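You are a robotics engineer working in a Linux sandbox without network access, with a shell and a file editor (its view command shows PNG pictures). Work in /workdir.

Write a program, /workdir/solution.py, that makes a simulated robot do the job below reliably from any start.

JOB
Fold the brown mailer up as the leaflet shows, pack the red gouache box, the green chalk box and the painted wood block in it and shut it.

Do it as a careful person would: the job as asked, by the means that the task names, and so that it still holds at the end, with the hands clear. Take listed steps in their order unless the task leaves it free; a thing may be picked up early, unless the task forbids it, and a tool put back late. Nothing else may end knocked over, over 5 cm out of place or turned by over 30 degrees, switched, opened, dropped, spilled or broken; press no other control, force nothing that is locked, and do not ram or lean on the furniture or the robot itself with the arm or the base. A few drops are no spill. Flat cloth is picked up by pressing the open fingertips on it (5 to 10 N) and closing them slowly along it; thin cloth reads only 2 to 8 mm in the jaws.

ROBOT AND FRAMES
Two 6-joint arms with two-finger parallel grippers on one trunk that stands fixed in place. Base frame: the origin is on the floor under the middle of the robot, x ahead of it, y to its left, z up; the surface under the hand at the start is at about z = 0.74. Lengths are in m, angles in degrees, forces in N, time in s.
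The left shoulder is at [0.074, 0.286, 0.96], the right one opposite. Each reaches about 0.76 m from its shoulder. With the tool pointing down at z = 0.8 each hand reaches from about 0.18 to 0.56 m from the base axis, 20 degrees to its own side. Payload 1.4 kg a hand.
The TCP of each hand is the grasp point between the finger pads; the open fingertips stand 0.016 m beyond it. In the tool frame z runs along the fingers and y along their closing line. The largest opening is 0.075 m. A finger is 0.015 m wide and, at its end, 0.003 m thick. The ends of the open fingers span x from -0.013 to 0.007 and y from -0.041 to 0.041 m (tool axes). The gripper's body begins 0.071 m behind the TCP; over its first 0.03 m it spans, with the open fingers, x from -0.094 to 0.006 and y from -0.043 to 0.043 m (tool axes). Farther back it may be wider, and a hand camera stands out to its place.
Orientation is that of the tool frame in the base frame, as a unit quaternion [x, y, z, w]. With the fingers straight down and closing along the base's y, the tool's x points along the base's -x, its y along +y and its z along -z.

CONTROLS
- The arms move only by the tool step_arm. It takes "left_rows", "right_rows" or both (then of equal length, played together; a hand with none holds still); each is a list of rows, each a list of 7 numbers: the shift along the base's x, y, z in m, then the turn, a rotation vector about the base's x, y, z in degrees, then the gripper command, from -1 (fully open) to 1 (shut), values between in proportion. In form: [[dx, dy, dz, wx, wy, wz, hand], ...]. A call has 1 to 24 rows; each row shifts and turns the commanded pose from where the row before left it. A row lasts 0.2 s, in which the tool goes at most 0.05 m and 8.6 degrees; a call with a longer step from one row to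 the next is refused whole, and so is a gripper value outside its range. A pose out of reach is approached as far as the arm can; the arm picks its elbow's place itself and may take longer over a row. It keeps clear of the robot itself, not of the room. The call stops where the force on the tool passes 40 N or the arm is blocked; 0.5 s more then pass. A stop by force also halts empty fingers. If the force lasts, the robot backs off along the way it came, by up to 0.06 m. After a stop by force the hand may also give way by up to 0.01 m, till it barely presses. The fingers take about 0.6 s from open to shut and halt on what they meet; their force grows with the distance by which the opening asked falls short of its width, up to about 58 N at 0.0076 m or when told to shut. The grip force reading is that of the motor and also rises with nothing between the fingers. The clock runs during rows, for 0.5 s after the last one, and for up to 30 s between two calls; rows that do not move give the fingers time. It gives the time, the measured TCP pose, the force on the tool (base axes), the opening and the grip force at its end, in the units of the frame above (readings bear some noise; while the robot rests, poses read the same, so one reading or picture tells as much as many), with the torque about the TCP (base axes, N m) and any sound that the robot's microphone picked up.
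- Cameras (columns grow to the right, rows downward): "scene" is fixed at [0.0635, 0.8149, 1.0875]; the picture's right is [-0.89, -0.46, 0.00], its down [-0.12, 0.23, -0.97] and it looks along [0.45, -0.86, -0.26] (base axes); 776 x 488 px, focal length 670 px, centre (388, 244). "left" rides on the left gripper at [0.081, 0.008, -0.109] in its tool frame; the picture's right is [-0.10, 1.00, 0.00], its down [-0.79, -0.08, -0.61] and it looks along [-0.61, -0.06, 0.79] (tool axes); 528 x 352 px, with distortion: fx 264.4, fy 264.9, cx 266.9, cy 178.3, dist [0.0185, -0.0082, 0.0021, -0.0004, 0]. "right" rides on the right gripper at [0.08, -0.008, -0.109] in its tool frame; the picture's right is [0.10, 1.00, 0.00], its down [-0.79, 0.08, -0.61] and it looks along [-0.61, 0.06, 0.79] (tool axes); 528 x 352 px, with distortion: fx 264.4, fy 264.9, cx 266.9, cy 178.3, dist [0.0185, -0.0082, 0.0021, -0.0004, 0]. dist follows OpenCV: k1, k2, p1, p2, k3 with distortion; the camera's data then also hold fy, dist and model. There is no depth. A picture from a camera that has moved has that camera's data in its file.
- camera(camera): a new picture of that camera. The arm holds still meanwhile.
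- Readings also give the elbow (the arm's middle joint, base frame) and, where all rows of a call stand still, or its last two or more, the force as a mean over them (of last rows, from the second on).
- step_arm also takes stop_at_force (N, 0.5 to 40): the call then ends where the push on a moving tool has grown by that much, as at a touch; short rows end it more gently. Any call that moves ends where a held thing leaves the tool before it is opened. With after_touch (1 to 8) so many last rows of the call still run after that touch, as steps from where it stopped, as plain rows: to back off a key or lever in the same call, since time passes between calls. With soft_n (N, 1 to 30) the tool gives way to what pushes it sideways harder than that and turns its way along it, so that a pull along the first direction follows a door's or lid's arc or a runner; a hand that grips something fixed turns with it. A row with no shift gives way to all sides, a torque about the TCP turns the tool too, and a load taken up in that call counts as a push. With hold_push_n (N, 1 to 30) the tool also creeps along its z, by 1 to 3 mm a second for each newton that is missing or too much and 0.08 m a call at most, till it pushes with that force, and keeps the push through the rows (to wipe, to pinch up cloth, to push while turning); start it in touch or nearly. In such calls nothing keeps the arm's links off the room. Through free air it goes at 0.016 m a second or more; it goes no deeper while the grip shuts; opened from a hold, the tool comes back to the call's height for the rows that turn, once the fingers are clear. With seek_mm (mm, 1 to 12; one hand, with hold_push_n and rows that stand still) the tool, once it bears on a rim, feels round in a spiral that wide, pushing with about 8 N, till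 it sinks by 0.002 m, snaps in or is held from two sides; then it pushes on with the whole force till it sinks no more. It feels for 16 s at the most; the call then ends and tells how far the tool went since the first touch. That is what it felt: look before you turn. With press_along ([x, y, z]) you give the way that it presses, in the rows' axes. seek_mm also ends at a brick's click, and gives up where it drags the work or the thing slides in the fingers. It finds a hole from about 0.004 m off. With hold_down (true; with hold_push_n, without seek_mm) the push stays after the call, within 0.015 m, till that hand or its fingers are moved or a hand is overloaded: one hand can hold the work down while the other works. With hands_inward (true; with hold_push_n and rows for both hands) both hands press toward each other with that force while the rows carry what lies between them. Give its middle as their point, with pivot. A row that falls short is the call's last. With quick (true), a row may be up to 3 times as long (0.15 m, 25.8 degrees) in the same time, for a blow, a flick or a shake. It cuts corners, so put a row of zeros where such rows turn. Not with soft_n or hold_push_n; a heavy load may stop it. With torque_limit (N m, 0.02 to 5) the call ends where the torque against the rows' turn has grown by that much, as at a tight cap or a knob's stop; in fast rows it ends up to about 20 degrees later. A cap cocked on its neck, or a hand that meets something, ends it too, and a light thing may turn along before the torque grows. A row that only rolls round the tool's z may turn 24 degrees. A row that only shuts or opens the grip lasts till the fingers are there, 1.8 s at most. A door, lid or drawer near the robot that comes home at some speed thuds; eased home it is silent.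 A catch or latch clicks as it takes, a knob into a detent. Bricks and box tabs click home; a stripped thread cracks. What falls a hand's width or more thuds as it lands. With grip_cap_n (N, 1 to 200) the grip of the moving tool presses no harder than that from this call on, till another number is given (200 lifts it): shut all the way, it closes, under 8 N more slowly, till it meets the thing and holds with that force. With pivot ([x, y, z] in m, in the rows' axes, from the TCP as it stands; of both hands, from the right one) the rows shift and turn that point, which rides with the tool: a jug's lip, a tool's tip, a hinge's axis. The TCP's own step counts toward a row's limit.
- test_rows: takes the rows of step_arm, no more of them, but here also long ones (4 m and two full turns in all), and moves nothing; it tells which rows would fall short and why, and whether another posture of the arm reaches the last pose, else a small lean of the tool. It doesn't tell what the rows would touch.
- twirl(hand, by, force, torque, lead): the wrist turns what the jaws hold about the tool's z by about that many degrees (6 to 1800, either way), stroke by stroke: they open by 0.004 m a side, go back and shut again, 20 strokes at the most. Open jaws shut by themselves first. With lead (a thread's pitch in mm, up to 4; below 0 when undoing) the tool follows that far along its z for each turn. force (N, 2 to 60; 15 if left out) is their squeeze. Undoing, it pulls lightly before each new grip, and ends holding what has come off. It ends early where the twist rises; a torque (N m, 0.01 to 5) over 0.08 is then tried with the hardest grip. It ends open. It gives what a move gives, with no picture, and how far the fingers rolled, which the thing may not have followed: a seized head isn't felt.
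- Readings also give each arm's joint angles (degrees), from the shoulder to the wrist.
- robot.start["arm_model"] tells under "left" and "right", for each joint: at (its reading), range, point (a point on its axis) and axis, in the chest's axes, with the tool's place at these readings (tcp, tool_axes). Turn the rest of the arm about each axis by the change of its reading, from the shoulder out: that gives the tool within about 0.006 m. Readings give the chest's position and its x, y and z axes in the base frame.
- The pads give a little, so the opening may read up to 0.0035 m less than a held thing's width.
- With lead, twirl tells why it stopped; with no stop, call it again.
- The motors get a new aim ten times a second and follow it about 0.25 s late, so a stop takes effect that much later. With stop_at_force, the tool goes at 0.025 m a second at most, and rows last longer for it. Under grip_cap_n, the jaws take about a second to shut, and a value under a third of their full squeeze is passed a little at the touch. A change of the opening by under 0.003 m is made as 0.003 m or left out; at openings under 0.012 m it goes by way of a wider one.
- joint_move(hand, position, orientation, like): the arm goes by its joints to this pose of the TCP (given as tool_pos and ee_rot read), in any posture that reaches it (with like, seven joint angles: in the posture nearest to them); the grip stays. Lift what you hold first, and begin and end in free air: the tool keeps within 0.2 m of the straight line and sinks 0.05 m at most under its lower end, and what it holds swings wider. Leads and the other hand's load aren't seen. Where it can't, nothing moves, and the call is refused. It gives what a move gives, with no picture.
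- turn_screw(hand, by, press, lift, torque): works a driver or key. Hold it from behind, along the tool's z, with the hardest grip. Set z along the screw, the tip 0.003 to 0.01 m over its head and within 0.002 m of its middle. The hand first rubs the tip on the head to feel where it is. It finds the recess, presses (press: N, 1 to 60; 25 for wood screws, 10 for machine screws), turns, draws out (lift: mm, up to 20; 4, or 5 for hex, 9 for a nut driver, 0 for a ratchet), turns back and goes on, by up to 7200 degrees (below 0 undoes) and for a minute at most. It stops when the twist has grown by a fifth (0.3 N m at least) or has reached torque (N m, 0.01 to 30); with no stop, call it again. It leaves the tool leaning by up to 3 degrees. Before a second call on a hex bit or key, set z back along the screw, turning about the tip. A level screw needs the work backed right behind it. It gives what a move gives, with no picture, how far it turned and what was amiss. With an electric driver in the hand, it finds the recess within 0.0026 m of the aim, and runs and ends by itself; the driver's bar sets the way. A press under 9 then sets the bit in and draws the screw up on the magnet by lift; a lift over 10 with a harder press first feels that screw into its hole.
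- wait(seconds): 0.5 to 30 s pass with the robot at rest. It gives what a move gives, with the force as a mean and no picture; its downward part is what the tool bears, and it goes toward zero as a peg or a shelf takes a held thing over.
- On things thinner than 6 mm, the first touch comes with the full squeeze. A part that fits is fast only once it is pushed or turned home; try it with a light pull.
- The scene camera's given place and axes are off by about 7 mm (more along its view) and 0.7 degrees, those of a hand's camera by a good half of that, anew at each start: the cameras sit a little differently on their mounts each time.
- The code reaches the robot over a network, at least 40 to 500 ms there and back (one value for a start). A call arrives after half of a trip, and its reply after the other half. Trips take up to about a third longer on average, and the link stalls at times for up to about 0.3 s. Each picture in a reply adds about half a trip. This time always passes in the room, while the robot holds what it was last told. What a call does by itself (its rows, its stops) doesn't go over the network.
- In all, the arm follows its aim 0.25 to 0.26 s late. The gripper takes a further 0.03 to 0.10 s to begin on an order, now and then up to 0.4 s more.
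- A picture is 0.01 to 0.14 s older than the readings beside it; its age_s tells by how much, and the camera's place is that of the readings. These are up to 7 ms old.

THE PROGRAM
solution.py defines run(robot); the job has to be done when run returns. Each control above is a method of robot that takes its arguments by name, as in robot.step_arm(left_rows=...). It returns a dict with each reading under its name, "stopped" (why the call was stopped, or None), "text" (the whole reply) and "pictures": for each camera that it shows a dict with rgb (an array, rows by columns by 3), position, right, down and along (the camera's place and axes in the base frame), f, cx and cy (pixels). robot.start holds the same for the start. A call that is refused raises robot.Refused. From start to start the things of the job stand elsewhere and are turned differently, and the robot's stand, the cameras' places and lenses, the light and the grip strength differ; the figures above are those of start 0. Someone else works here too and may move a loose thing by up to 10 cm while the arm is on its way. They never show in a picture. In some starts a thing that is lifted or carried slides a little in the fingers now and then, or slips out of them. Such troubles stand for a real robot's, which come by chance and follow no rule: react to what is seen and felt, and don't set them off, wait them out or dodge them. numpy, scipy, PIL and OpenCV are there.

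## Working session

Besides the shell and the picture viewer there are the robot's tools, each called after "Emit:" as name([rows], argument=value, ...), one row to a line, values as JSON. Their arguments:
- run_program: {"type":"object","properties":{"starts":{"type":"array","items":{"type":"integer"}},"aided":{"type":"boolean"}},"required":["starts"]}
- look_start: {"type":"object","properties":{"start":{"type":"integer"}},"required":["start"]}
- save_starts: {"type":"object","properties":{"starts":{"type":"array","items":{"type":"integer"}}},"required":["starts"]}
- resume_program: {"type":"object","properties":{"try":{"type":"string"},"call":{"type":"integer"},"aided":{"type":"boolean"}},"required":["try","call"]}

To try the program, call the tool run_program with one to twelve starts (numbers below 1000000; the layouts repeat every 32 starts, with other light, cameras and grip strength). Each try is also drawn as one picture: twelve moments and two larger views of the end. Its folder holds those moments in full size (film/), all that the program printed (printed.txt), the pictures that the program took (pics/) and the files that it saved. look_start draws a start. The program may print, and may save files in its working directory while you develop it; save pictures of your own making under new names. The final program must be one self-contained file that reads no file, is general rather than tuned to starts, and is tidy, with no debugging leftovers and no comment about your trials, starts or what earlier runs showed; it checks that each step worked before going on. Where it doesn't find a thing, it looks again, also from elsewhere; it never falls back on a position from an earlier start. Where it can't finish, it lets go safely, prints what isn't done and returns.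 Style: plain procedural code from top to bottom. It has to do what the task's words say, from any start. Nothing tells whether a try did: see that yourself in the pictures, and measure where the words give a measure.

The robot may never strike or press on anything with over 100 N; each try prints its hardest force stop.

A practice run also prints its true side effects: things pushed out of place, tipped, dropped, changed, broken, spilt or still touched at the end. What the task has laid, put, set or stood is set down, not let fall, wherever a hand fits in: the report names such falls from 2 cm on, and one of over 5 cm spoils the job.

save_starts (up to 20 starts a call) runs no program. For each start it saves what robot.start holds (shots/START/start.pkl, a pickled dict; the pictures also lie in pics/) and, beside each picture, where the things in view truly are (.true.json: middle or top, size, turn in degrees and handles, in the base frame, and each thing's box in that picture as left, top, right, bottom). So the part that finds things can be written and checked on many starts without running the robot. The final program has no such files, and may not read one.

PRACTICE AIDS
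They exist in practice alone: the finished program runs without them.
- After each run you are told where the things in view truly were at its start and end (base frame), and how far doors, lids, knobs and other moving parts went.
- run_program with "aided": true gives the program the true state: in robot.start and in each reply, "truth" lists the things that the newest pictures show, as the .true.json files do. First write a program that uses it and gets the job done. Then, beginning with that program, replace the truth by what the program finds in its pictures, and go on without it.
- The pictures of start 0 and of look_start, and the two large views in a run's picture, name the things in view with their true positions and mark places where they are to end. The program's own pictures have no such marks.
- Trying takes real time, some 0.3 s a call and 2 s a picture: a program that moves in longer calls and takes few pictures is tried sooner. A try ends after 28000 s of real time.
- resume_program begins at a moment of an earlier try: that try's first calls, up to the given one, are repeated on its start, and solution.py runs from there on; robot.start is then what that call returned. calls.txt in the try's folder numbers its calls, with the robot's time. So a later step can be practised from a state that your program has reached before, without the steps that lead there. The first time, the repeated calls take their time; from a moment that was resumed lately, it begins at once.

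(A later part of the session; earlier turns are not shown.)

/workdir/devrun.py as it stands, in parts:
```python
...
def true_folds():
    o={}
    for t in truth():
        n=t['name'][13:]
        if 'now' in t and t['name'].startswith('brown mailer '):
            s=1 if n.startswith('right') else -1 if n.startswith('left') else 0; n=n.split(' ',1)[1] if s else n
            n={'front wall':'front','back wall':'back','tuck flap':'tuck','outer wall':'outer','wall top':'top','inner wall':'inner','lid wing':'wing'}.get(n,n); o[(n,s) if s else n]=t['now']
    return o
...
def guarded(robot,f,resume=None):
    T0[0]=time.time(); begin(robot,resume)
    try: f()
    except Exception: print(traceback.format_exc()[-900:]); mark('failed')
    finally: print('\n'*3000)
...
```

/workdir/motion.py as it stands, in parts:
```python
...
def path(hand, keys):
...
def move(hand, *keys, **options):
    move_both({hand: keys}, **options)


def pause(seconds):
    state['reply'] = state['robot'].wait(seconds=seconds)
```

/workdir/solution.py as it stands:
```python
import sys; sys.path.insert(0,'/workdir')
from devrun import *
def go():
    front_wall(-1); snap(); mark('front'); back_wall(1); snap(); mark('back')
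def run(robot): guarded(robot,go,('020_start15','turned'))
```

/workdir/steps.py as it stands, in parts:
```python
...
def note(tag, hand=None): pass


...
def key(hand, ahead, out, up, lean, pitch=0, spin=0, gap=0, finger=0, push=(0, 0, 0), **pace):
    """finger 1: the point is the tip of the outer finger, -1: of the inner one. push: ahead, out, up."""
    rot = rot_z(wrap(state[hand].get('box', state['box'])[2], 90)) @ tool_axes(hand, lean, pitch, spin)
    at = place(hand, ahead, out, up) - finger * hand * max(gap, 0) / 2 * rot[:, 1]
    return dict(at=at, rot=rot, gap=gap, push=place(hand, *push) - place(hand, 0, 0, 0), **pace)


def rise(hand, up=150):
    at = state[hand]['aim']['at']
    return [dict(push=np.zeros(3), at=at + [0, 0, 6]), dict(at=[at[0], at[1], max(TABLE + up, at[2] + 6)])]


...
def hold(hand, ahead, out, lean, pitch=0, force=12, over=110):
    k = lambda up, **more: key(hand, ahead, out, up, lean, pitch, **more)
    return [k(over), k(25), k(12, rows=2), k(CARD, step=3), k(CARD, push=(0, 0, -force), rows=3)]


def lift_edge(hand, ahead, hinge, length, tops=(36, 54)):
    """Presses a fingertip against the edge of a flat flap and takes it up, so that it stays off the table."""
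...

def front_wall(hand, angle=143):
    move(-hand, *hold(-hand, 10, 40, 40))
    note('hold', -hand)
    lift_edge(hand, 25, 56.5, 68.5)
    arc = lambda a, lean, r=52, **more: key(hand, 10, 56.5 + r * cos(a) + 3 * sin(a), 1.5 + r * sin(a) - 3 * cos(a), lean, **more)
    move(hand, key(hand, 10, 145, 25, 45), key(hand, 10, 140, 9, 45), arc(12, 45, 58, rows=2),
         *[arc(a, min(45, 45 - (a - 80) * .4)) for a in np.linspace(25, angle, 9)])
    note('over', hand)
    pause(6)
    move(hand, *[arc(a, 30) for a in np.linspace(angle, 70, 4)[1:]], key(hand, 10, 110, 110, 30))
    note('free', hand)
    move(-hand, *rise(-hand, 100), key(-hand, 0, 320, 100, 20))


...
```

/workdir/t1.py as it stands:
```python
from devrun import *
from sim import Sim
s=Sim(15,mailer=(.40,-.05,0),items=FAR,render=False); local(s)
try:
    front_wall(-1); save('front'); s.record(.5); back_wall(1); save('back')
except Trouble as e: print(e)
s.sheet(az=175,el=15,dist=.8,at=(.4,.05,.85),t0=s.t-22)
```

View /workdir/v/f.png

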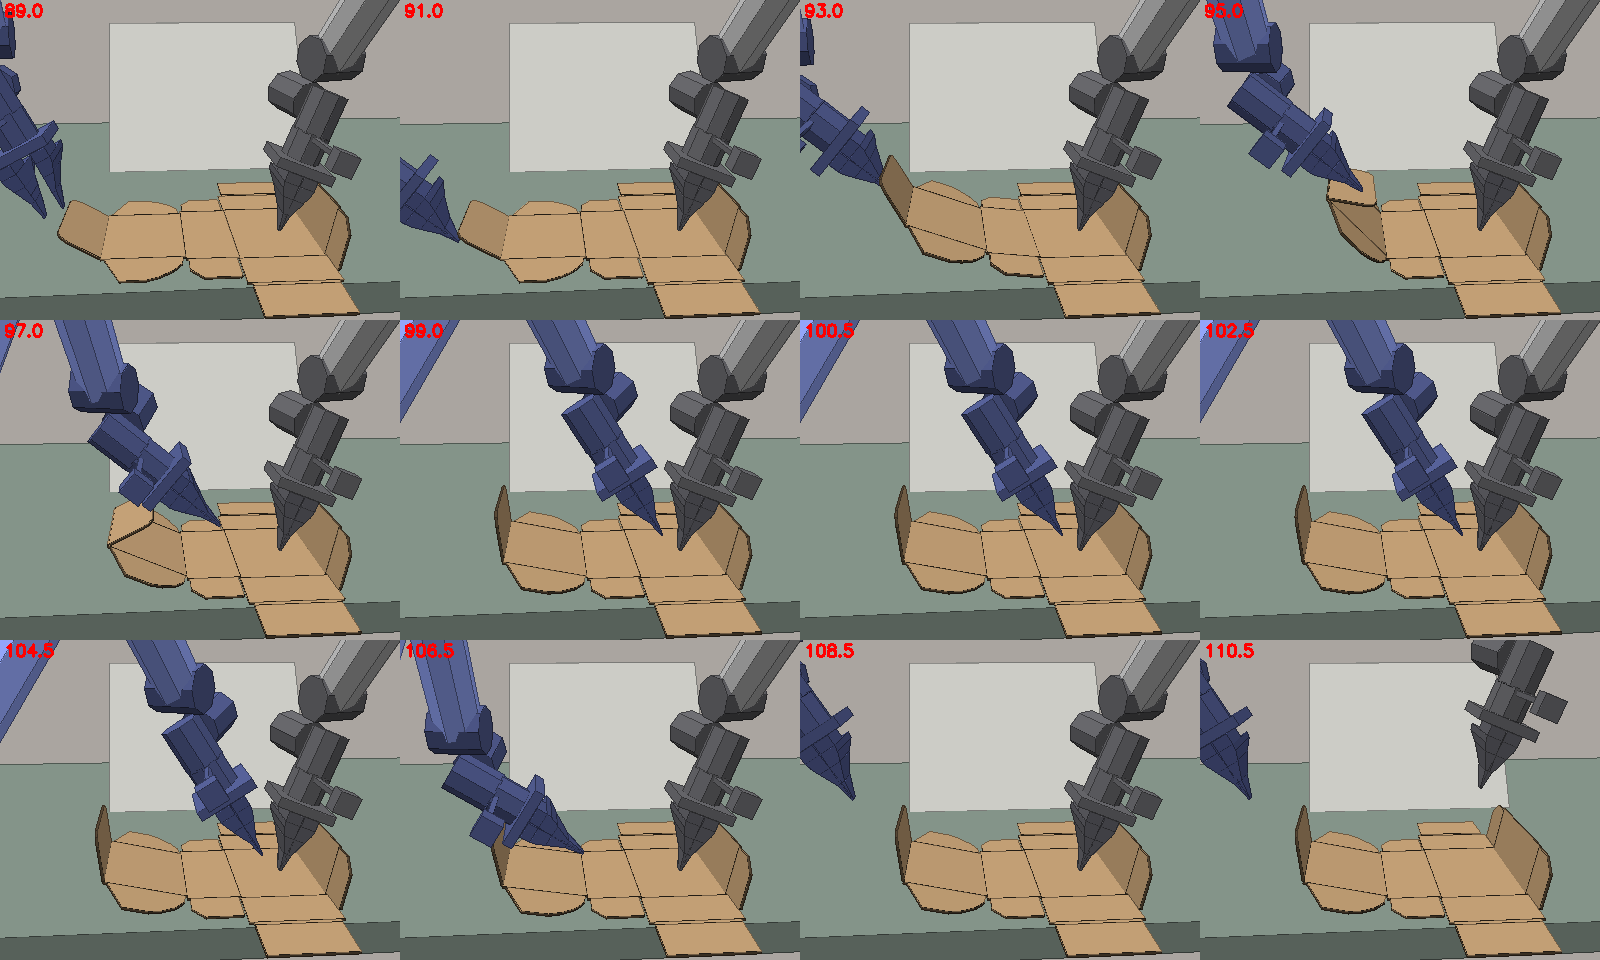

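```bash
cd /workdir && python3 - <<'E'
s=open('steps.py').read()
a=s.index("def front_wall(")
s=s[:a]+'''def on_wall(hand, ahead, angle, lean, reach=52, **more):
    """Shut fingertips on the outside of the front or back wall as it stands at this angle."""
    return key(hand, ahead, 56.5 + reach * cos(angle) + 3 * sin(angle), 1.5 + reach * sin(angle) - 3 * cos(angle), lean, **more)


def overfold_wall(hand, ahead, first, angle):
    push = lambda a: np.interp(a, [30, 140], [0, 3]) * np.array([0, -sin(a), cos(a)])
    move(hand, *[on_wall(hand, ahead, a, min(48, 48 - (a - 80) * 0.35), push=push(a)) for a in np.linspace(first, angle, 12)])
    note('over', hand)
    pause(6)
    move(hand, *[on_wall(hand, ahead, a, 48 - (a - 60) * 0.25) for a in np.linspace(angle, 60, 5)[1:]])


def front_wall(hand, angle=148):
    move(-hand, *hold(-hand, 10, 40, 40))
    note('hold', -hand)
    lift_edge(hand, 25, 56.5, 68.5)
    move(hand, key(hand, 10, 145, 25, 48), key(hand, 10, 140, 9, 48), on_wall(hand, 10, 12, 48, 58, rows=2))
    overfold_wall(hand, 10, 25, angle)
    move(hand, key(hand, 10, 110, 110, 30))
    note('free', hand)
    move(-hand, *rise(-hand, 100), key(-hand, 0, 320, 100, 20))


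def back_wall(hand, angle=148):
    move(-hand, key(-hand, 0, 0, 120, 30), *hold(-hand, -20, -170, 35))
    note('hold', -hand)
    lift_edge(hand, 0, 235.3, 63.7)
    move(-hand, *rise(-hand, 40), *hold(-hand, 0, 10, 22, over=60))

    def holding_tuck(angle, gap=0, back=0, pull=2, **more):
        slope = np.interp(angle, [0, 95], [42, 102])
        return key(hand, 0, 56.5 + 179 * cos(angle) + (44 + back) * cos(slope), 1.5 + 179 * sin(angle) + (44 + back) * sin(slope), 90 - slope,
                   gap=gap, push=(0, pull * cos(angle), pull * sin(angle)), **more)

    under = lambda out, up, **more: key(hand, 0, out, up, 48, gap=60, finger=1, **more)
    move(hand, under(345, 40), under(335, 8), under(288, 8, step=12), holding_tuck(0, pull=0, rows=6), grip_cap_n=25)
    note('pinch', hand)
    move(hand, *[holding_tuck(a) for a in np.linspace(3, 95, 18)])
    note('up', hand)
    pause(2)
    move(hand, *[holding_tuck(a, pull=0) for a in (80, 65, 50)], holding_tuck(45, 35, pull=0, rows=3), holding_tuck(45, 35, 50, pull=0),
         key(hand, -10, 310, 150, 40), key(hand, -10, 290, 37, 50))
    note('set', hand)
    move(hand, on_wall(hand, -10, 45, 50, step=20))
    note('in', hand)
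    overfold_wall(hand, -10, 50, angle)
    move(hand, key(hand, -10, 150, 40, 55), key(hand, -10, 240, 60, 55), key(hand, -10, 280, 120, 30))
    note('free', hand)
    move(-hand, *rise(-hand, 120))
'''
open('steps.py','w').write(s)
E
sed -i 's/t0=s.t-22/t0=s.t-36/' t1.py; python3 t1.py | cut -c1-190 | grep -E 'hold|set|over|free|up|in |reach|pinch'
```

```text
  2   4 hold   l e(0,2,1) w1 F(0,1,14) g0  {lf1|base 7 lf-1|base 7}
 23  36 set    r e(-2,2,-3) w1 F(0,0,0) g26 F=27  {rf-1|F 2}
 25  41 over   r e(0,5,6) w1 F(0,4,6) g0 F=138 rfe=-4 lfe=-4  {rf1|F 5 rf-1|F 5}
 28  50 free   r e(3,-2,5) w1 F(0,0,0) g0 F=80 rfe=0 lfe=0  {rf1|F 4 rf-1|F 4}
 30  58 hold   r e(-5,-3,1) w1 F(-1,2,17) g0  {rf1|Lid 8 rf-1|Lid 8}
 50  87 set    l e(0,-5,1) w2 F(0,0,0) g26 T=31  {lf1|T 2 rf1|Lid 9 rf-1|Lid 9}
 52  96 pinch  l e(-1,-3,1) w1 F(-1,0,0) g3 Lid=2 T=40  {rf1|Lid 8 rf-1|Lid 8 lf1|T 14 lf-1|T 20}
a place is out of reach of the left arm [400.  59. 957.] [32. 45. 44. 90. 89. 32.] -2.464139124420342
```

View /workdir/v/f.png

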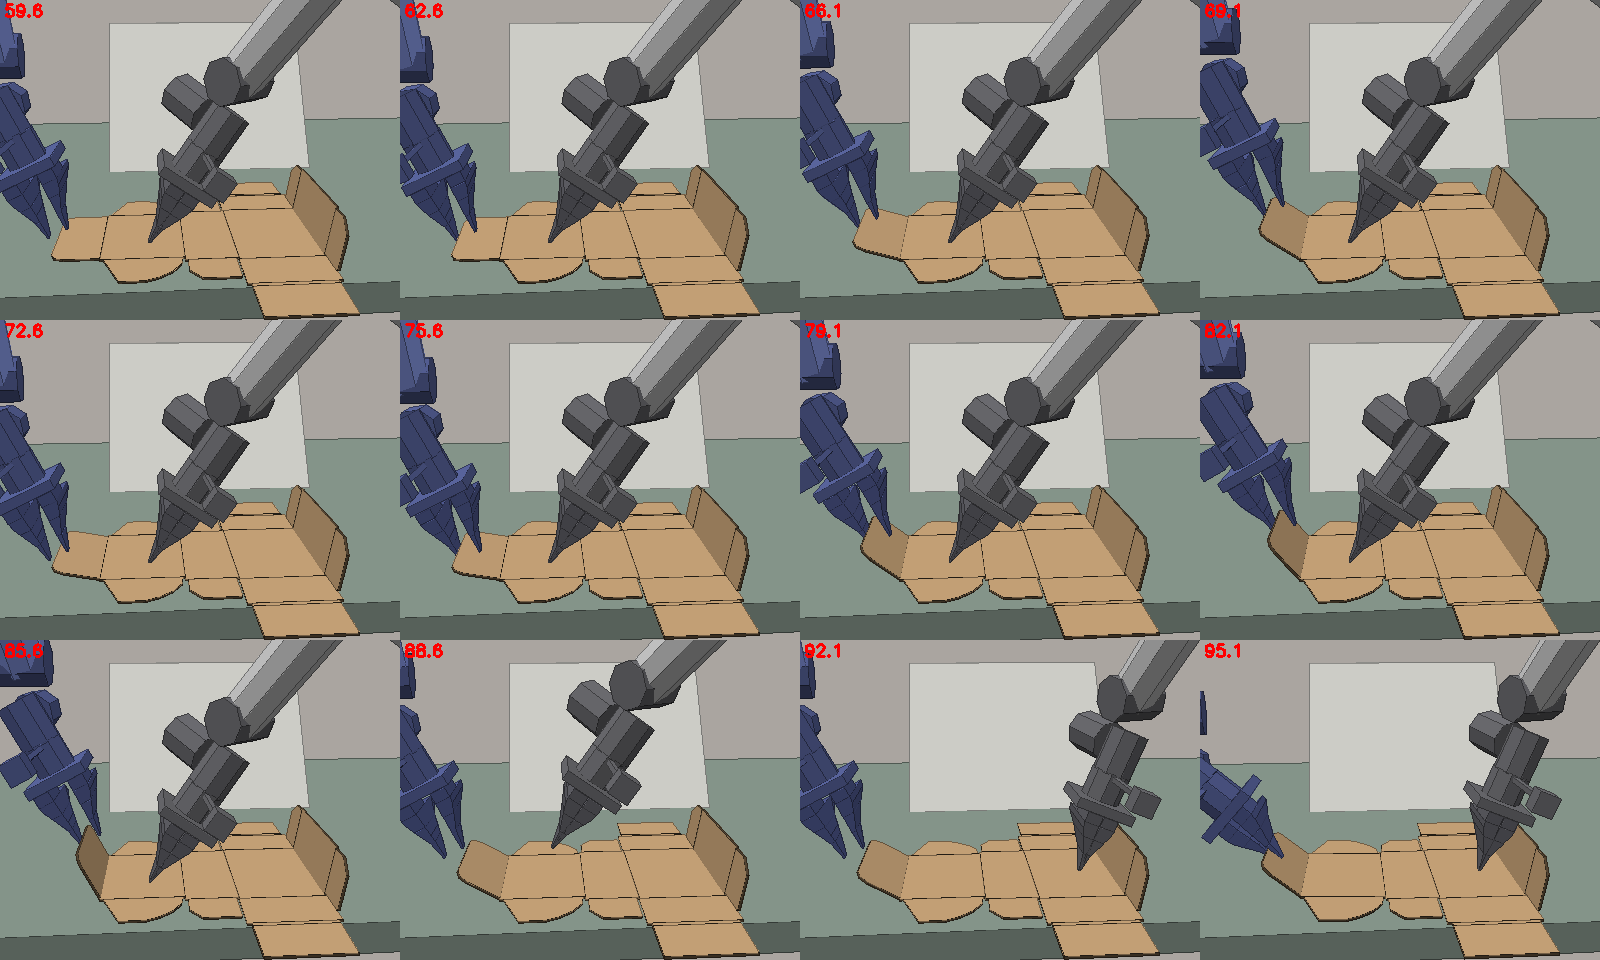

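```bash
cd /workdir && python3 - <<'E'
s=open('steps.py').read()
s=s.replace("sin(slope), 90 - slope,\n","sin(slope), 90 - slope, 20,\n").replace("key(hand, 0, out, up, 48, gap=60","key(hand, 0, out, up, 48, 20, gap=60")
open('steps.py','w').write(s)
E
python3 t1.py | cut -c1-190 | tail -n 7
```

```text
 45  82 36     l e(-2,-17,2) w4 F(0,0,-1) g26 T=52  {lf1|T 2 rf1|Lid 9 rf-1|Lid 9}
 46  83 42     l e(-2,-16,1) w4 F(0,0,-1) g26 T=56  {lf1|T 1 rf1|Lid 9 rf-1|Lid 9}
 47  84 48     l e(-2,-14,1) w4 F(0,0,-1) g26 T=60  {lf1|T 2 rf1|Lid 9 rf-1|Lid 9}
 48  85 54     l e(-2,-11,-1) w3 F(0,1,-2) g26 T=63  {lf1|T 1 rf1|Lid 9 rf-1|Lid 9}
 50  87 set    l e(0,-5,1) w2 F(0,0,0) g26 T=31  {lf1|T 2 rf1|Lid 9 rf-1|Lid 9}
 52  96 pinch  l e(-1,-3,0) w0 F(-1,0,0) g3 T=40  {rf1|Lid 8 rf-1|Lid 8 lf1|T 15 lf-1|T 14}
a place is out of reach of the left arm [400. -18. 963.] [ 48.  60.  14. 101. 113.  45.] -12.91814318063318
```

```bash
cd /workdir && python3 - <<'E'
s=open('steps.py').read()
s=s.replace("[0, 95], [42, 102]","[0, 90], [42, 72]").replace("np.linspace(3, 95, 18)","np.linspace(3, 90, 18)")
open('steps.py','w').write(s)
E
python3 t1.py | cut -c1-190 | tail -n 7
```

```text
 50  87 set    l e(0,-5,1) w2 F(0,0,0) g26 T=31  {lf1|T 2 rf1|Lid 9 rf-1|Lid 9}
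 52  96 pinch  l e(-1,-3,0) w0 F(-1,0,0) g3 T=40  {rf1|Lid 8 rf-1|Lid 8 lf1|T 15 lf-1|T 14}
 53 100 up     l e(-3,3,-4) w1 F(0,1,-1) g3 B=79 Lid=15 T=-21  {lf1|T 10 lf-1|T 14}
 55 106 set    l e(-4,0,-4) w1 F(0,0,0) g0 B=31 Lid=-2 T=-3  {lf1|T 16 lf-1|T 17}
 56 109 in     l e(1,2,9) w2 F(-3,5,5) g0 B=121 Lid=-68 T=-76  {lbody|T 23}
 57 112 over   l e(7,-22,63) w10 F(-4,9,17) g0 F=74 B=128 Lid=-8 T=-84 box(2,-2,0)  {lbody|T 21 rbody|Lid 21 rbody|rW 5 rf-1|F 0 lf-1|Lid 3}
 60 122 free   l e(3,-1,3) w1 F(0,0,0) g0 F=76 B=71 Lid=-38 T=-50  {lbody|T 22 lf-1|Lid 6 rbody|Lid 21 rbody|rW 3 rf-1|F 1}
```

```bash
cd /workdir && sed -i 's/t0=s.t-36/t0=s.t-22,t1=s.t-11/' t1.py; python3 t1.py >/dev/null; python3 -c "
import cv2; im=cv2.imread('v/f.png'); cv2.imwrite('v/f.png',cv2.resize(im,None,fx=.7,fy=.7,interpolation=cv2.INTER_AREA))"
```

```text
(no output)
```

View /workdir/v/f.png

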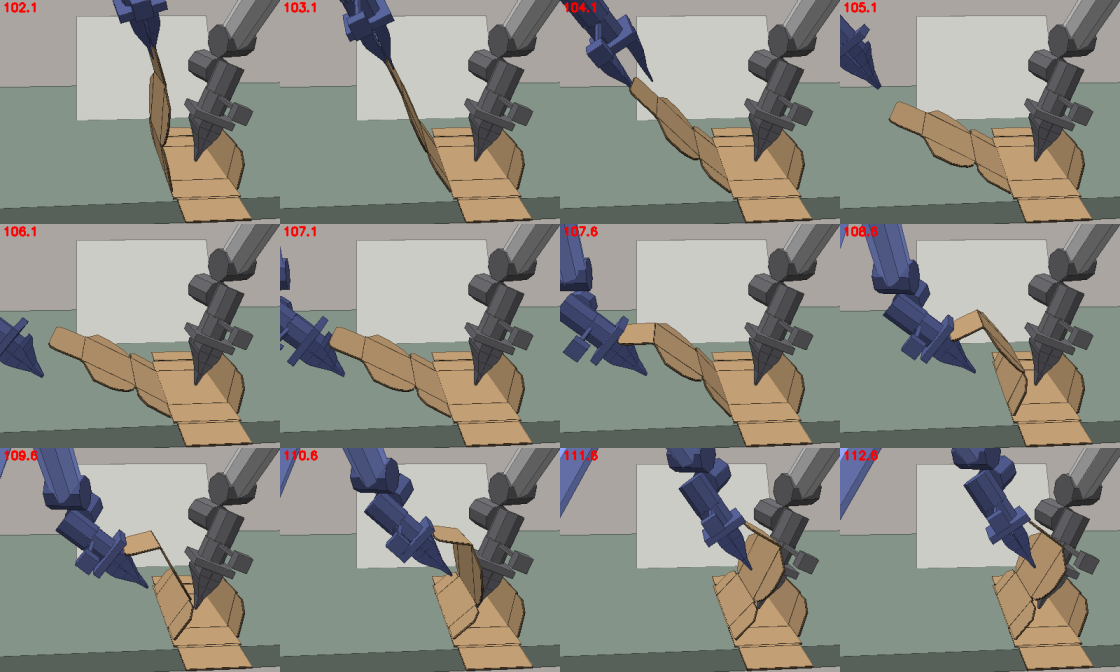

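```bash
cd /workdir && python3 - <<'E'
s=open('steps.py').read()
a=s.index("    def holding_tuck(")
s=s[:a]+'''    def holding_tuck(back, lid, slope, gap=0, beyond=0, pull=0, **more):
        out = 56.5 + 69.2 * cos(back) + 109.6 * cos(back + lid) + (44 + beyond) * cos(slope)
        up = 1.5 + 69.2 * sin(back) + 109.6 * sin(back + lid) + (44 + beyond) * sin(slope)
        return key(hand, 0, out, up, 90 - slope, 20, gap=gap, push=(0, pull * cos(back + lid), pull * sin(back + lid)), **more)

    def bending(first, last, count):
        return [holding_tuck(*shape[:3], pull=shape[3]) for shape in np.linspace(first, last, count + 1)[1:]]

    under = lambda out, up, **more: key(hand, 0, out, up, 48, 20, gap=60, finger=1, **more)
    move(hand, under(345, 40), under(335, 8), under(288, 8, step=12), holding_tuck(0, 0, 42, rows=6), grip_cap_n=25)
    note('pinch', hand)
    move(hand, *bending((0, 0, 42, 2), (85, 0, 72, 2), 16))
    note('up', hand)
    move(hand, *bending((85, 0, 72, 2), (28, 0, 25, 1), 10))
    note('down', hand)
    move(hand, *bending((28, 0, 25, 0), (65, -45, 25, -2), 6))
    note('flip', hand)
    move(hand, *bending((65, -45, 25, -2), (110, -60, 55, -3), 8))
    note('110', hand)
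    move(hand, *bending((110, -60, 55, -3), (angle, -65, 75, -4), 8))
    note('over', hand)
    pause(6)
    move(hand, *bending((angle, -65, 75, -4), (95, -30, 70, 0), 8))
    note('back', hand)
    move(hand, holding_tuck(95, -30, 70, 30, rows=3), holding_tuck(95, -30, 70, 30, 45), key(hand, -10, 260, 200, 30, 20))
    note('free', hand)
    move(-hand, *rise(-hand, 120))
'''
open('steps.py','w').write(s)
E
sed -i 's/t0=s.t-22,t1=s.t-11/t0=s.t-27/' t1.py; python3 t1.py | cut -c1-190 | tail -n 9
```

```text
 50  87 set    l e(0,-5,1) w2 F(0,0,0) g26 T=31  {lf1|T 2 rf1|Lid 9 rf-1|Lid 9}
 52  96 pinch  l e(-1,-3,0) w0 F(0,-3,0) g3 T=41  {rf1|Lid 8 rf-1|Lid 8 lf1|T 15 lf-1|T 17}
 53 100 up     l e(-3,4,-4) w1 F(0,0,-4) g3 B=76 Lid=12 T=-14  {lf1|T 16 lf-1|T 20}
 54 103 down   l e(-3,0,-6) w1 F(0,-1,-1) g3 B=29 Lid=-4 T=1  {lf1|T 22 lf-1|T 21}
 55 104 flip   l e(-3,-1,1) w1 F(-1,1,0) g3 B=63 Lid=-41  {lf1|T 16 lf-1|T 22}
 56 107 110    l e(-3,-6,6) w2 F(-1,2,4) g3 B=106 Lid=-50 T=-3  {lf1|T 15 lf-1|T 20}
 57 109 over   l e(-3,-14,9) w3 F(-1,0,6) g3 B=136 Lid=-40 T=-24 rbe=-2 lbe=-2  {lf1|T 14 lf-1|T 20}
 59 117 back   l e(-2,0,3) w1 F(-1,0,1) g3 B=92 Lid=-24 T=2 rbe=0 lbe=0 box(1,0,0)  {lf1|T 16 lf-1|T 13}
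 60 120 free   l e(0,2,1) w1 F(0,0,0) g0 B=74 Lid=-29 T=-7  {lf1|T 16 lf-1|T 15}
```

```bash
cd /workdir && sed -i 's/(angle, -65, 75, -4)/(angle, -78, 70, -4)/g; s/(110, -60, 55, -3)/(110, -65, 50, -3)/g' steps.py; python3 t1.py | cut -c1-190 | tail -n 4
```

```text
 56 107 110    l e(-3,-5,5) w2 F(-2,2,3) g3 B=107 Lid=-57 T=-2  {lf1|T 15 lf-1|T 20}
 57 109 over   l e(-3,-12,12) w3 F(0,1,6) g3 B=137 T=-15 rbe=-4 lbe=-4  {lf1|T 13 lf-1|T 15}
 59 117 back   l e(-5,4,-8) w2 F(1,-2,-5) g3 B=84 Lid=-19 T=6 rbe=0 lbe=0 box(1,-5,1)  {lf1|T 13 lf-1|T 12}
 60 120 free   l e(0,2,1) w1 F(0,0,0) g0 B=73 Lid=-39 T=15  {lf1|T 8 lf-1|T 8}
```

Emit:
resume_program(try="runs/020_start15", call=69, aided=true)

```text
start 15: the program ran to its end; ended at 219 s after 61 calls; force stops 0; side effects: none; picture: runs/023_start15/film.png
truly, at the start (base frame, m): brown mailer middle [0.4, -0.052, 0.741], turned -86.0 degrees; red gouache box middle [0.382, -0.353, 0.748], turned -162.0 degrees; brown mailer inside top [0.404, -0.051, 0.743], turned -86.0 degrees; green chalk box middle [0.55, -0.374, 0.748], turned -155.0 degrees; painted wood block middle [0.47, 0.342, 0.748], turned 14.0 degrees; brown mailer left front ear middle [0.303, 0.055, 0.741], turned to -0.0 degrees (shut 90.0, open 0.0); brown mailer left outer wall middle [0.391, 0.074, 0.741], turned to -0.0 degrees (shut 90.0, open 0.0); brown mailer left wall top middle [0.389, 0.111, 0.741], turned to 0.0 degrees (shut 90.0, open 0.0); brown mailer left inner wall middle [0.386, 0.149, 0.741], turned to 0.0 degrees (shut 90.0, open 0.0); brown mailer front wall middle [0.309, -0.058, 0.741], turned to 0.0 degrees (shut 90.0, open 0.0); brown mailer left back ear middle [0.482, 0.067, 0.741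], turned to 0.0 degrees (shut 90.0, open 0.0); brown mailer right front ear middle [0.318, -0.17, 0.741], turned to -0.0 degrees (shut 90.0, open 0.0); brown mailer back wall middle [0.491, -0.045, 0.741], turned to -0.0 degrees (shut 90.0, open 0.0); brown mailer right outer wall middle [0.408, -0.177, 0.741], turned to -0.0 degrees (shut 90.0, open 0.0); brown mailer left lid wing middle [0.573, 0.065, 0.741], turned to 0.0 degrees (shut 90.0, open 0.0); brown mailer right wall top middle [0.411, -0.215, 0.741], turned to 0.0 degrees (shut 90.0, open 0.0)
truly, at the end (base frame, m): brown mailer middle [0.401, -0.055, 0.741], turned -1.0 degrees; red gouache box middle [0.382, -0.353, 0.748], turned -162.0 degrees; brown mailer inside top [0.401, -0.051, 0.743], turned -1.0 degrees; green chalk box middle [0.55, -0.374, 0.748], turned -155.0 degrees; painted wood block middle [0.47, 0.342, 0.748], turned 14.0 degrees; brown mailer front wall middle [0.399, -0.145, 0.742], turned to 0.0 degrees (shut 90.0, open 0.0); brown mailer back wall middle [0.402, 0.036, 0.742], turned to 0.0 degrees (shut 90.0, open 0.0); brown mailer right outer wall middle [0.526, -0.057, 0.742], turned to 0.0 degrees (shut 90.0, open 0.0); brown mailer left outer wall middle [0.275, -0.053, 0.742], turned to 0.0 degrees (shut 90.0, open 0.0); brown mailer right front ear middle [0.512, -0.146, 0.742], turned to 0.0 degrees (shut 90.0, open 0.0); brown mailer left front ear middle [0.287, -0.142, 0.742], turned to 0.0 degrees (shut 90.0, open 0.0); brown mailer right back ear middle [0.515, 0.033, 0.742], turned to 0.0 degrees (shut 90.0, open 0.0); brown mailer left back ear middle [0.29, 0.037, 0.742], turned to 0.0 degrees (shut 90.0, open 0.0); brown mailer right wall top middle [0.564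, -0.058, 0.742], turned to -0.0 degrees (shut 90.0, open 0.0); brown mailer left wall top middle [0.238, -0.052, 0.741], turned to -0.0 degrees (shut 90.0, open 0.0); brown mailer tuck flap middle [0.406, 0.211, 0.742], turned to -0.0 degrees (shut 90.0, open 0.0)
truly, parts that move: brown mailer left front ear turns from 90 (shut) to 0 (open) degrees: -0 at the start, -0 to -0 on the way, 0 at the end; brown mailer left outer wall turns from 90 (shut) to 0 (open) degrees: -0 at the start, -0 to -0 on the way, 0 at the end; brown mailer left wall top turns from 90 (shut) to 0 (open) degrees: 0 at the start, 0 to 0 on the way, -0 at the end; brown mailer left inner wall turns from 90 (shut) to 0 (open) degrees: 0 at the start, 0 to 0 on the way, -0 at the end; brown mailer front wall turns from 90 (shut) to 0 (open) degrees: 0 at the start, 0 to 7.6 on the way, 0 at the end; brown mailer left back ear turns from 90 (shut) to 0 (open) degrees: 0 at the start, 0 to 0 on the way, 0 at the end; brown mailer right front ear turns from 90 (shut) to 0 (open) degrees: -0 at the start, -0 to -0 on the way, 0 at the end; brown mailer back wall turns from 90 (shut) to 0 (open) degrees: -0 at the start, -0 to -0 on the way, 0 at the end
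```

```bash
cd /workdir && ./last 200
```

```text
/workdir/runs/023_start15
 70 100 hold   l e(1,1,-4) w1 F(1,2,14) g0 box(-2,-4,0)
 71 106 push   r e(1,-2,0) w1 F(-2,9,5) g26
 72 108 6      r e(1,-2,-2) w1 F(1,8,-3) g26 F=4
 73 109 12     r e(1,-1,-4) w1 F(1,7,-3) g26 F=8
 74 110 18     r e(-4,-26,5) w4 F(0,-1,-1) g26 F=0
 75 111 24     r e(-5,-24,4) w5 F(0,1,-2) g26
 76 112 30     r e(-5,-21,2) w4 F(-1,0,-1) g26
 77 113 36     r e(-5,-16,1) w4 F(0,1,-1) g26
 79 119 push   r e(-1,-2,0) w2 F(-2,8,6) g26
 80 121 6      r e(-1,-2,0) w2 F(0,7,-3) g26 F=5
 81 122 12     r e(-2,-1,-5) w2 F(0,6,-2) g26 F=7
 82 123 18     r e(-4,-25,5) w4 F(-1,0,-2) g26 F=0
 83 124 24     r e(-5,-23,4) w5 F(0,0,-1) g26
 84 125 30     r e(-5,-20,2) w5 F(0,0,-2) g26
 85 126 36     r e(-5,-15,0) w4 F(0,1,-2) g26
 86 127 42     r e(-5,-12,0) w3 F(-1,1,-2) g26
 87 128 48     r e(-6,-8,-3) w2 F(0,1,-2) g26
 88 129 54     r e(-2,-5,-2) w2 F(-1,0,-1) g26
 90 131 set    r e(-4,-2,-2) w1 F(0,0,1) g26
 92 136 over   r e(-6,-3,-5) w1 F(-3,2,1) g0
 95 146 free   r e(1,0,2) w1 F(-1,1,-2) g0
MARK front call 97 real 405
 98 154 hold   r e(-1,0,-1) w1 F(0,2,15) g0
 99 159 push   l e(1,-4,1) w2 F(3,8,2) g26
100 161 6      l e(0,-3,-3) w2 F(2,7,-2) g27 T=2
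101 162 12     l e(0,-2,-6) w2 F(1,6,-3) g26 T=5
102 163 18     l e(-7,-25,3) w6 F(-1,-1,-2) g26 T=0
103 164 24     l e(-6,-24,5) w6 F(1,0,-1) g26
104 165 30     l e(-7,-22,2) w6 F(0,1,-1) g26
105 166 36     l e(-6,-20,2) w6 F(0,1,-2) g26
107 172 push   l e(2,-3,1) w2 F(4,8,3) g26
108 174 6      l e(0,-4,-2) w2 F(2,8,-3) g27 T=2
109 174 12     l e(1,-3,-4) w2 F(1,7,-3) g26 T=7
110 176 18     l e(-7,-25,2) w5 F(-1,0,-1) g26 T=0
111 177 24     l e(-7,-24,3) w6 F(-1,0,-2) g26
112 178 30     l e(-6,-22,4) w6 F(-1,1,-1) g26
113 179 36     l e(-7,-20,2) w6 F(0,1,-2) g26
114 180 42     l e(-6,-18,2) w6 F(-1,0,-2) g26
115 181 48     l e(-4,-17,3) w5 F(0,0,-1) g26
116 182 54     l e(-5,-14,1) w4 F(0,1,0) g26
118 184 set    l e(2,-3,-2) w2 F(-3,-1,0) g26
120 193 pinch  l e(-5,0,-4) w2 F(1,2,-1) g28
121 197 up     l e(1,-4,6) w2 F(-2,1,-1) g0
122 200 down   l e(-1,3,-6) w1 F(-2,-1,1) g0
123 201 flip   l e(-7,-2,-4) w2 F(2,1,-1) g0
124 204 110    l e(-10,-4,-5) w2 F(1,0,-2) g0
125 206 over   l e(-12,2,-17) w3 F(-3,2,-1) g0
127 215 back   l e(-5,2,-4) w1 F(3,-2,0) g0
128 218 free   l e(-1,3,-5) w1 F(-1,0,0) g0
MARK back call 130 real 937
```

```bash
cd /workdir; for r in 012 013 014 015; do echo "== $r"; sed -n '3,40p' runs/$r*/solution.py | cut -c1-260; grep -v '^$' runs/$r*/printed.txt | sed 's/left front ear/ear/; s/uvz//; s/gap//' | cut -c1-150 | head -32; done
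```

```text
== 012
def run(robot):
    b=Rob(robot,state='/workdir/states/s15b'); t0=time.time(); b.frame(); W=b.W; M=b.M; L='left';R='right'
    B=M@Rz(90); RL=B@Rx(-15)@DOWN; o=-RL[:,1]*0.0375/2
    def P(a,r): a=np.radians(a); return W(-87.4-r*np.cos(a),-85,r*np.sin(a))+o
    def wait(t): b.calls+=1; b.last=robot.wait(seconds=t); b.truth=b.last['truth']; print('wait',t,b.angles())
    b.play(left=b.poly(L,dict(p=P(25,53),F=M@[3,0,0],n=4),dict(p=P(35,45),F=[0,0,0],n=3),dict(p=P(50,40),n=2))); b.show(L,50)
    b.play(left=b.poly(L,dict(p=P(20,40),n=2))); b.show(L,'back')
    b.play(left=b.poly(L,dict(p=P(50,40),n=2),dict(p=P(90,38),n=3))); b.show(L,90)
    b.play(left=b.poly(L,dict(p=P(70,40),n=1),dict(p=P(30,42),n=2))); b.show(L,'back'); wait(3)
    b.play(left=b.poly(L,dict(p=P(60,40),n=2),dict(p=P(90,38),n=2),dict(p=P(125,38),n=2))); b.show(L,125)
    b.play(left=b.poly(L,dict(p=P(90,40),n=2),dict(p=P(55,42),n=2))); b.show(L,'back')
    b.play(left=b.poly(L,dict(p=P(90,38),n=2),dict(p=P(125,38),n=2),dict(p=P(160,38),n=3))); b.show(L,160)
    b.play(left=b.poly(L,dict(p=P(125,38),n=2),dict(p=P(90,40),n=2),dict(p=P(70,42),n=1))); b.show(L,'back'); wait(5)
    b.pic(L)
    print(time.time()-t0, b.last['time']); print('\n'*3000)
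50 l t17.5  [-98.  -85.7  34.7] e [-3.  -0.7 -0.7] [-0.6  0.6  1.2] F [-1.4 -1.7  0.4]  0.0381 {} (0, 0, 1, -86.0, 0)
back l t18.5  [-110.1  -87.5   14.9] e [-3.3 -2.5 -3.6] [-0.2  0.7 -0.8] F [ 0.5 -0.2  0.8]  0.0381 {} (0, 0, 1, -86.0, 0)
90 l t20.1  [-71.1 -84.8  43.2] e [-1.9  0.2  0.3] [-0.1  0.2  1.2] F [-2.5 -2.3  0.9]  0.0381 {} (0, 0, 1, -86.0, 0)
back l t21.4  [-107.8  -88.8   23.2] e [-2.2 -3.8 -2.7] [-0.3  0.3 -0.8] F [ 1.6  1.3 -0.6]  0.0381 {} (0, 0, 1, -86.0, 0)
wait 3 {}
125 l t26.9  [-50.3 -84.9  35.4] e [-2.8  0.1 -0.5] [-0.5  0.8  1.1] F [-2.4 -2.5  0.2]  0.0381 {} (0, 0, 1, -86.0, 0)
back l t28.3  [-94.5 -85.9  35.4] e [-1.1 -0.9 -3.9] [-0.4  0.4 -0.7] F [ 2.7  1.  -0.9]  0.0381 {} (0, 0, 1, -86.0, 0)
160 l t30.4  [-33.9 -81.8  16.1] e [-0.3  3.2 -1.7] [0.2 0.1 1.5] F [-1.4 -2.4  0.2]  0.0381 {} (0, 0, 1, -86.0, 0)
back l t32.2  [-84.3 -85.5  41.2] e [-0.7 -0.5 -3.2] [-0.   0.2 -1.1] F [ 1.8  3.  -1.1]  0.0381 {} (0, 0, 1, -86.0, 0)
wait 5 {}
127.5154960155487 37.8
== 013
def run(robot):
    b=Rob(robot,state='/workdir/states/s15b'); t0=time.time(); b.frame(); W=b.W; M=b.M; L='left';R='right'
    B=M@Rz(90); RL=B@Rx(-15)@DOWN; o=-RL[:,1]*0.0375/2
    def P(a,r): a=np.radians(a); return W(-87.4-r*np.cos(a),-85,r*np.sin(a))+o
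    def wait(t): b.calls+=1; b.last=robot.wait(seconds=t); b.truth=b.last['truth']; print('wait',t,b.angles())
    b.play(left=b.poly(L,dict(F=M@[9,0,0],n=3),dict(p=P(18,54),n=4))); b.show(L,18)
    b.play(left=b.poly(L,dict(p=P(30,52),F=M@[6,0,0],n=3),dict(p=P(38,42),F=[0,0,0],n=3),dict(p=P(50,40),n=2))); b.show(L,50)
    if b.angles().get('left front ear',0)<20: return
    b.play(left=b.poly(L,dict(p=P(20,40),n=2))); b.show(L,'back')
    b.play(left=b.poly(L,dict(p=P(50,40),n=2),dict(p=P(90,38),n=3))); b.show(L,90)
    b.play(left=b.poly(L,dict(p=P(70,40),n=1),dict(p=P(30,42),n=2))); b.show(L,'back'); wait(3)
    b.play(left=b.poly(L,dict(p=P(60,40),n=2),dict(p=P(90,38),n=2),dict(p=P(125,38),n=2))); b.show(L,125)
    b.play(left=b.poly(L,dict(p=P(90,40),n=2),dict(p=P(55,42),n=2))); b.show(L,'back')
    b.play(left=b.poly(L,dict(p=P(90,38),n=2),dict(p=P(125,38),n=2),dict(p=P(160,38),n=3))); b.show(L,160)
    b.play(left=b.poly(L,dict(p=P(125,38),n=2),dict(p=P(90,40),n=2),dict(p=P(70,42),n=1))); b.show(L,'back'); wait(5)
    b.pic(L)
    print(time.time()-t0, b.last['time']); print('\n'*3000)
18 l t17.1  [-116.3  -82.9   22.7] e [4.3 2.1 1.2] [ 0.2 -0.4  1.4] F [-7.3 -0.5 -0.3]  0.0384 {'ear': 21.1} (0, 0, 1, -86.0, 0)
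50 l t19.3  [-98.6 -84.4  33.5] e [-3.6  0.6 -2. ] [-0.6  0.6  1.5] F [-1.7 -2.4 -0.1]  0.0381 {'ear': 3.8} (0, 0, 1, -86.0, 0)
== 014
def run(robot):
    b=Rob(robot,state='/workdir/states/s15b'); t0=time.time(); b.frame(); W=b.W; M=b.M; L='left';R='right'
    B=M@Rz(90); RL=B@Rx(-15)@DOWN; o=-RL[:,1]*0.0375/2
    def P(a,r): a=np.radians(a); return W(-87.4-r*np.cos(a),-85,r*np.sin(a))+o
    b.play(left=b.poly(L,dict(F=M@[9,0,0],n=3),dict(p=P(18,54),n=3),dict(p=P(35,54),F=M@[8,0,-2],n=3))); b.show(L,35)
    b.play(left=b.poly(L,dict(p=P(35,65),F=[0,0,0],n=2),dict(p=W(-152,-85,12)+o,n=3))); b.show(L,'back')
    b.play(left=b.poly(L,dict(p=W(-152,-85,0)+o,F=[0,0,-1],n=4),dict(p=W(-130,-85,0)+o,n=5),dict(p=P(30,40),F=[0,0,0],n=3),dict(p=P(50,40),n=2))); b.show(L,50)
    if b.angles().get('left front ear',0)<20: return
    b.play(left=b.poly(L,dict(p=P(20,40),n=2))); b.show(L,'back')
    b.play(left=b.poly(L,dict(p=P(50,40),n=2),dict(p=P(90,38),n=3))); b.show(L,90)
    b.play(left=b.poly(L,dict(p=P(70,40),n=1),dict(p=P(30,42),n=2))); b.show(L,'back'); b.wait(3)
    b.play(left=b.poly(L,dict(p=P(60,40),n=2),dict(p=P(90,38),n=2),dict(p=P(125,38),n=2))); b.show(L,125)
    b.play(left=b.poly(L,dict(p=P(90,40),n=2),dict(p=P(55,42),n=2))); b.show(L,'back')
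    b.play(left=b.poly(L,dict(p=P(90,38),n=2),dict(p=P(125,38),n=2),dict(p=P(160,38),n=3))); b.show(L,160)
    b.play(left=b.poly(L,dict(p=P(125,38),n=2),dict(p=P(90,40),n=2),dict(p=P(70,42),n=1))); b.show(L,'back'); b.wait(4)
    b.pic(L)
    print(time.time()-t0, b.last['time']); print('\n'*3000)
9 35 l t17.7  [-79.2 -68.1  47.5] e [34.3 16.9 11.7] [ 2.9 -6.7  0.9] F [-0.9  0.5 -1.1]  0.0381 {'ear': 3.6} (0, 0, 1, -86.0, 0)
10 back l t19.3  [-132.2  -87.6   15.2] e [ 1.7 -2.6 -1.6] [-1.  -0.6 -1.4] F [ 0.4 -0.9  0.8]  0.0381 {'ear': 3.6} (0, 0, 1, -86.0, 0)
11 50 l t22.8  [-114.1  -85.    28.3] e [-19.1  -0.   -7.2] [-0.7  4.2  1.4] F [-2.9  0.5 -2.2]  0.0381 {'ear': 32.5} (0, 0, 1, -86.0, 0)
12 back l t23.9  [-122.4  -85.5   14. ] e [-15.5  -0.5  -4.6] [ 0.7  3.3 -0.9] F [-1.9 -0.8  2.1]  0.0381 {'ear': 16.8} (0, 0, 1, -86.0, 0)
13 90 l t25.5  [-86.2 -85.5  38.6] e [-16.9  -0.5  -4.2] [-0.1  4.3  1.2] F [-4.  -1.4  1.6]  0.0381 {'ear': 71.3} (0, 0, 1, -86.0, 0)
14 back l t26.7  [-109.5  -88.1   22.4] e [-3.8 -3.1 -3.4] [-0.5  0.9 -0.8] F [ 0.5  2.  -1.2]  0.0381 {'ear': 41.5} (0, 0, 1, -86.0, 0)
wait 3 {'ear': 42.3}
16 125 l t32.1  [-56.1 -87.4  33.5] e [-8.6 -2.4 -2.4] [-0.9  2.   1.1] F [-3.6 -1.7  0.6]  0.0381 {'ear': 115.6} (0, 0, 1, -86.0, 0)
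17 back l t33.5  [-94.5 -87.3  35.6] e [-1.1 -2.3 -3.7] [-0.4  0.5 -1. ] F [ 1.2  1.5 -0.4]  0.0381 {'ear': 62.4} (0, 0, 1, -86.0, 0)
18 160 l t35.6  [-38.  -85.4  16.9] e [-4.4 -0.4 -1. ] [-0.8  0.9  1.3] F [-3.6 -2.1  2.2]  0.0381 {'ear': 156.1} (0, 0, 1, -86.0, 0)
19 back l t37.2  [-85.7 -86.3  40.4] e [-2.  -1.3 -4. ] [-0.2  0.4 -0.9] F [ 1.5  3.4 -1.6]  0.0381 {'ear': 79.9} (0, 0, 1, -86.0, 0)
wait 4 {'ear': 79.4}
221.93817806243896 41.8
== 015
def run(robot):
    b=Rob(robot); t0=time.time(); b.frame(); W=b.W; M=b.M; L='left';R='right'
    B=M@Rz(90); RL=B@Rx(-15)@DOWN; o=-RL[:,1]*0.0375/2
    def P(a,r): a=np.radians(a); return W(-87.4-r*np.cos(a),-85,r*np.sin(a))+o
    def fold(): b.play(left=b.poly(L,dict(p=P(125,38),n=2),dict(p=P(160,38),n=3))); b.show(L,160)
    def back(): b.play(left=b.poly(L,dict(p=P(125,38),n=2),dict(p=P(90,40),n=2),dict(p=P(55,42),n=2))); b.show(L,'back')
    b.wait(25)
    b.play(left=b.poly(L,dict(p=P(90,38),n=1)))
    fold(); back()
    b.play(left=b.poly(L,dict(p=P(90,38),n=2)))
    fold(); b.wait(25); back(); b.wait(3)
    b.play(left=b.poly(L,dict(p=P(90,38),n=2)))
    fold(); b.play(left=b.poly(L,dict(p=P(170,38),F=[0,0,-8],n=3))); b.show(L,'press'); b.play(left=b.poly(L,dict(p=P(160,38),F=[0,0,0],n=2))); back()
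    # reverse with the other finger's outer face
    b.play(left=b.poly(L,dict(p=W(-110,-85,75)+o,n=2),dict(p=W(-50,-85,75)+o,n=2),dict(p=W(-50,-85,38)+o,n=2))); b.show(L,'inside')
    b.play(left=b.poly(L,dict(p=P(90,38),n=2),dict(p=P(50,38),n=2))); b.show(L,'rev 50')
    b.play(left=b.poly(L,dict(p=P(90,38),n=2),dict(p=P(125,45),n=2))); b.show(L,'rel')
    b.play(left=b.poly(L,dict(p=P(90,38),n=2),dict(p=P(50,38),n=2),dict(p=P(5,38),n=3))); b.show(L,'rev 5')
    b.play(left=b.poly(L,dict(p=P(50,38),n=2),dict(p=P(90,38),n=2),dict(p=P(125,45),n=2))); b.show(L,'rel'); b.wait(10)
    print(time.time()-t0, b.last['time']); print('\n'*3000)
resumed (np.float64(0.00019999999999998838), '/workdir/runs/014_start15/states.pkl') 20
wait 25 {'ear': 79.4}
23 160 l t69.9  [-37.  -85.9  17.1] e [-3.4 -0.9 -0.7] [-0.7  1.   1.2] F [-3.1 -1.9  1.6]  0.0381 {'ear': 156.3} (0, 0, 1, -86.0, 0)
24 back l t71.7  [-94.  -86.9  36.3] e [-0.6 -1.9 -2.9] [-0.3  0.3 -1.2] F [ 2.   1.8 -1.1]  0.0381 {'ear': 83.4} (0, 0, 1, -86.0, 0)
26 160 l t74.3  [-37.4 -85.5  15.8] e [-3.8 -0.5 -2. ] [-0.7  0.7  1.2] F [-3.  -2.8  1.2]  0.0381 {'ear': 158.2} (0, 0, 1, -86.0, 0)
wait 25 {'ear': 160.3}
28 back l t101.7  [-93.3 -87.8  35.7] e [ 0.1 -2.8 -3.5] [-0.3  0.3 -0.7] F [ 1.9  2.9 -1.3]  0.0381 {'ear': 96.3} (-1, 0, 1, -86.0, 0)
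wait 3 {'ear': 96.2}
31 160 l t108.0  [-36.5 -85.6  17.3] e [-2.9 -0.6 -0.5] [-0.6  0.7  1.5] F [-2.6 -2.7  1.3]  0.0381 {'ear': 156.7} (-1, 0, 1, -86.0, 0)
32 press l t109.3  [-37.5 -84.3   6. ] e [-5.6  0.7 -5.5] [-0.3  1.6  1.5] F [-1.9 -2.1  8.1]  0.0378 {'ear': 172.0} (-1, 0, 1, -86.0, 0)
34 back l t112.1  [-94.6 -86.4  35.3] e [-1.3 -1.4 -4. ] [-0.4  0.5 -1.1] F [ 2.   1.8 -0.1]  0.0381 {'ear': 99.3} (-1, 0, 1, -86.0, 0)
35 inside l t114.0  [-32.5 -87.2  41.3] e [-0.7 -2.2 -1.6] [-0.6  0.5  1. ] F [-0.8 -0.   1.4]  0.0381 {'ear': 99.3} (-1, 0, 1, -86.0, 0)
36 rev 50 l t115.4  [-93.3 -87.2  32. ] e [ 0.4 -2.2 -1.9] [-0.2 -0.3 -1.1] F [ 2.2  1.4 -1.3]  0.0381 {'ear': 47.2} (-1, 0, 1, -86.0, 0)
37 rel l t116.8  [-44.7 -85.2  42.1] e [-1.2 -0.2  0.4] [-0.4  0.5  1.1] F [-2.1 -1.7  0.8]  0.0381 {'ear': 77.9} (-1, 0, 1, -86.0, 0)
38 rev 5 l t118.8  [-104.6  -86.6    9. ] e [ 2.5 -1.6  0.9] [-0.1 -0.4 -1.4] F [ 0.5 -0.3  1.8]  0.0381 {'ear': 8.1} (-1, 0, 1, -86.0, 0)
39 rel l t120.7  [-46.1 -85.4  41.4] e [-2.6 -0.4 -0.3] [-0.4  0.3  1.1] F [-2.6 -2.7 -0.3]  0.0381 {'ear': 39.4} (-1, 0, 1, -86.0, 0)
wait 10 {'ear': 39.4}
543.0009491443634 131.3
```

```bash
cd /workdir
cat > solution.py <<'E'
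import sys; sys.path.insert(0,'/workdir')
from devrun import *
def go():
    hand=-1; move(1,*hold(1,10,40,40,force=15)); note('hold',1); edge=125; hinge=56.5; L=68.5
    for lean,gap,down,F,follow,pitch,spin,n in [(8,60,4,8,1,0,0,4),(8,60,4,8,0,0,0,4),(8,60,4,8,0,12,8,4),(0,0,4,8,0,0,0,4),(15,38,4,13,0,0,0,4),(8,60,12,10,0,12,8,2)]:
        k=lambda out,up,l=lean,**m: key(hand,25,out+(3 if gap==0 else 0),up,l,pitch,spin,gap=gap,finger=1,**m); print('--',lean,gap,down,F,follow,pitch,spin,n)
        arc=lambda a,f=F,**m: k(hinge+L*cos(a),L*sin(a),lean-follow*a,push=(0,-f*cos(a),-f*sin(a)),**m)
        move(hand,k(edge+10,25),k(edge+10,7,rows=2),k(edge+10,0,step=3),k(edge+10,0,push=(0,0,-2)),k(edge,0,push=(0,-3,-2),step=3),k(edge,0,push=(0,-F,-down),rows=4)); note('push',hand)
        move(hand,arc(1,rows=2),arc(14,rows=n)); note('14',hand)
        if true_folds()['front']>4: move(hand,arc(28,rows=n)); note('28',hand)
        move(hand,arc(20,0,rows=2),k(edge+12,25,rows=2))
    note('end')
def run(robot): guarded(robot,go,('020_start15','turned'))
E
```

```text
(no output)
```

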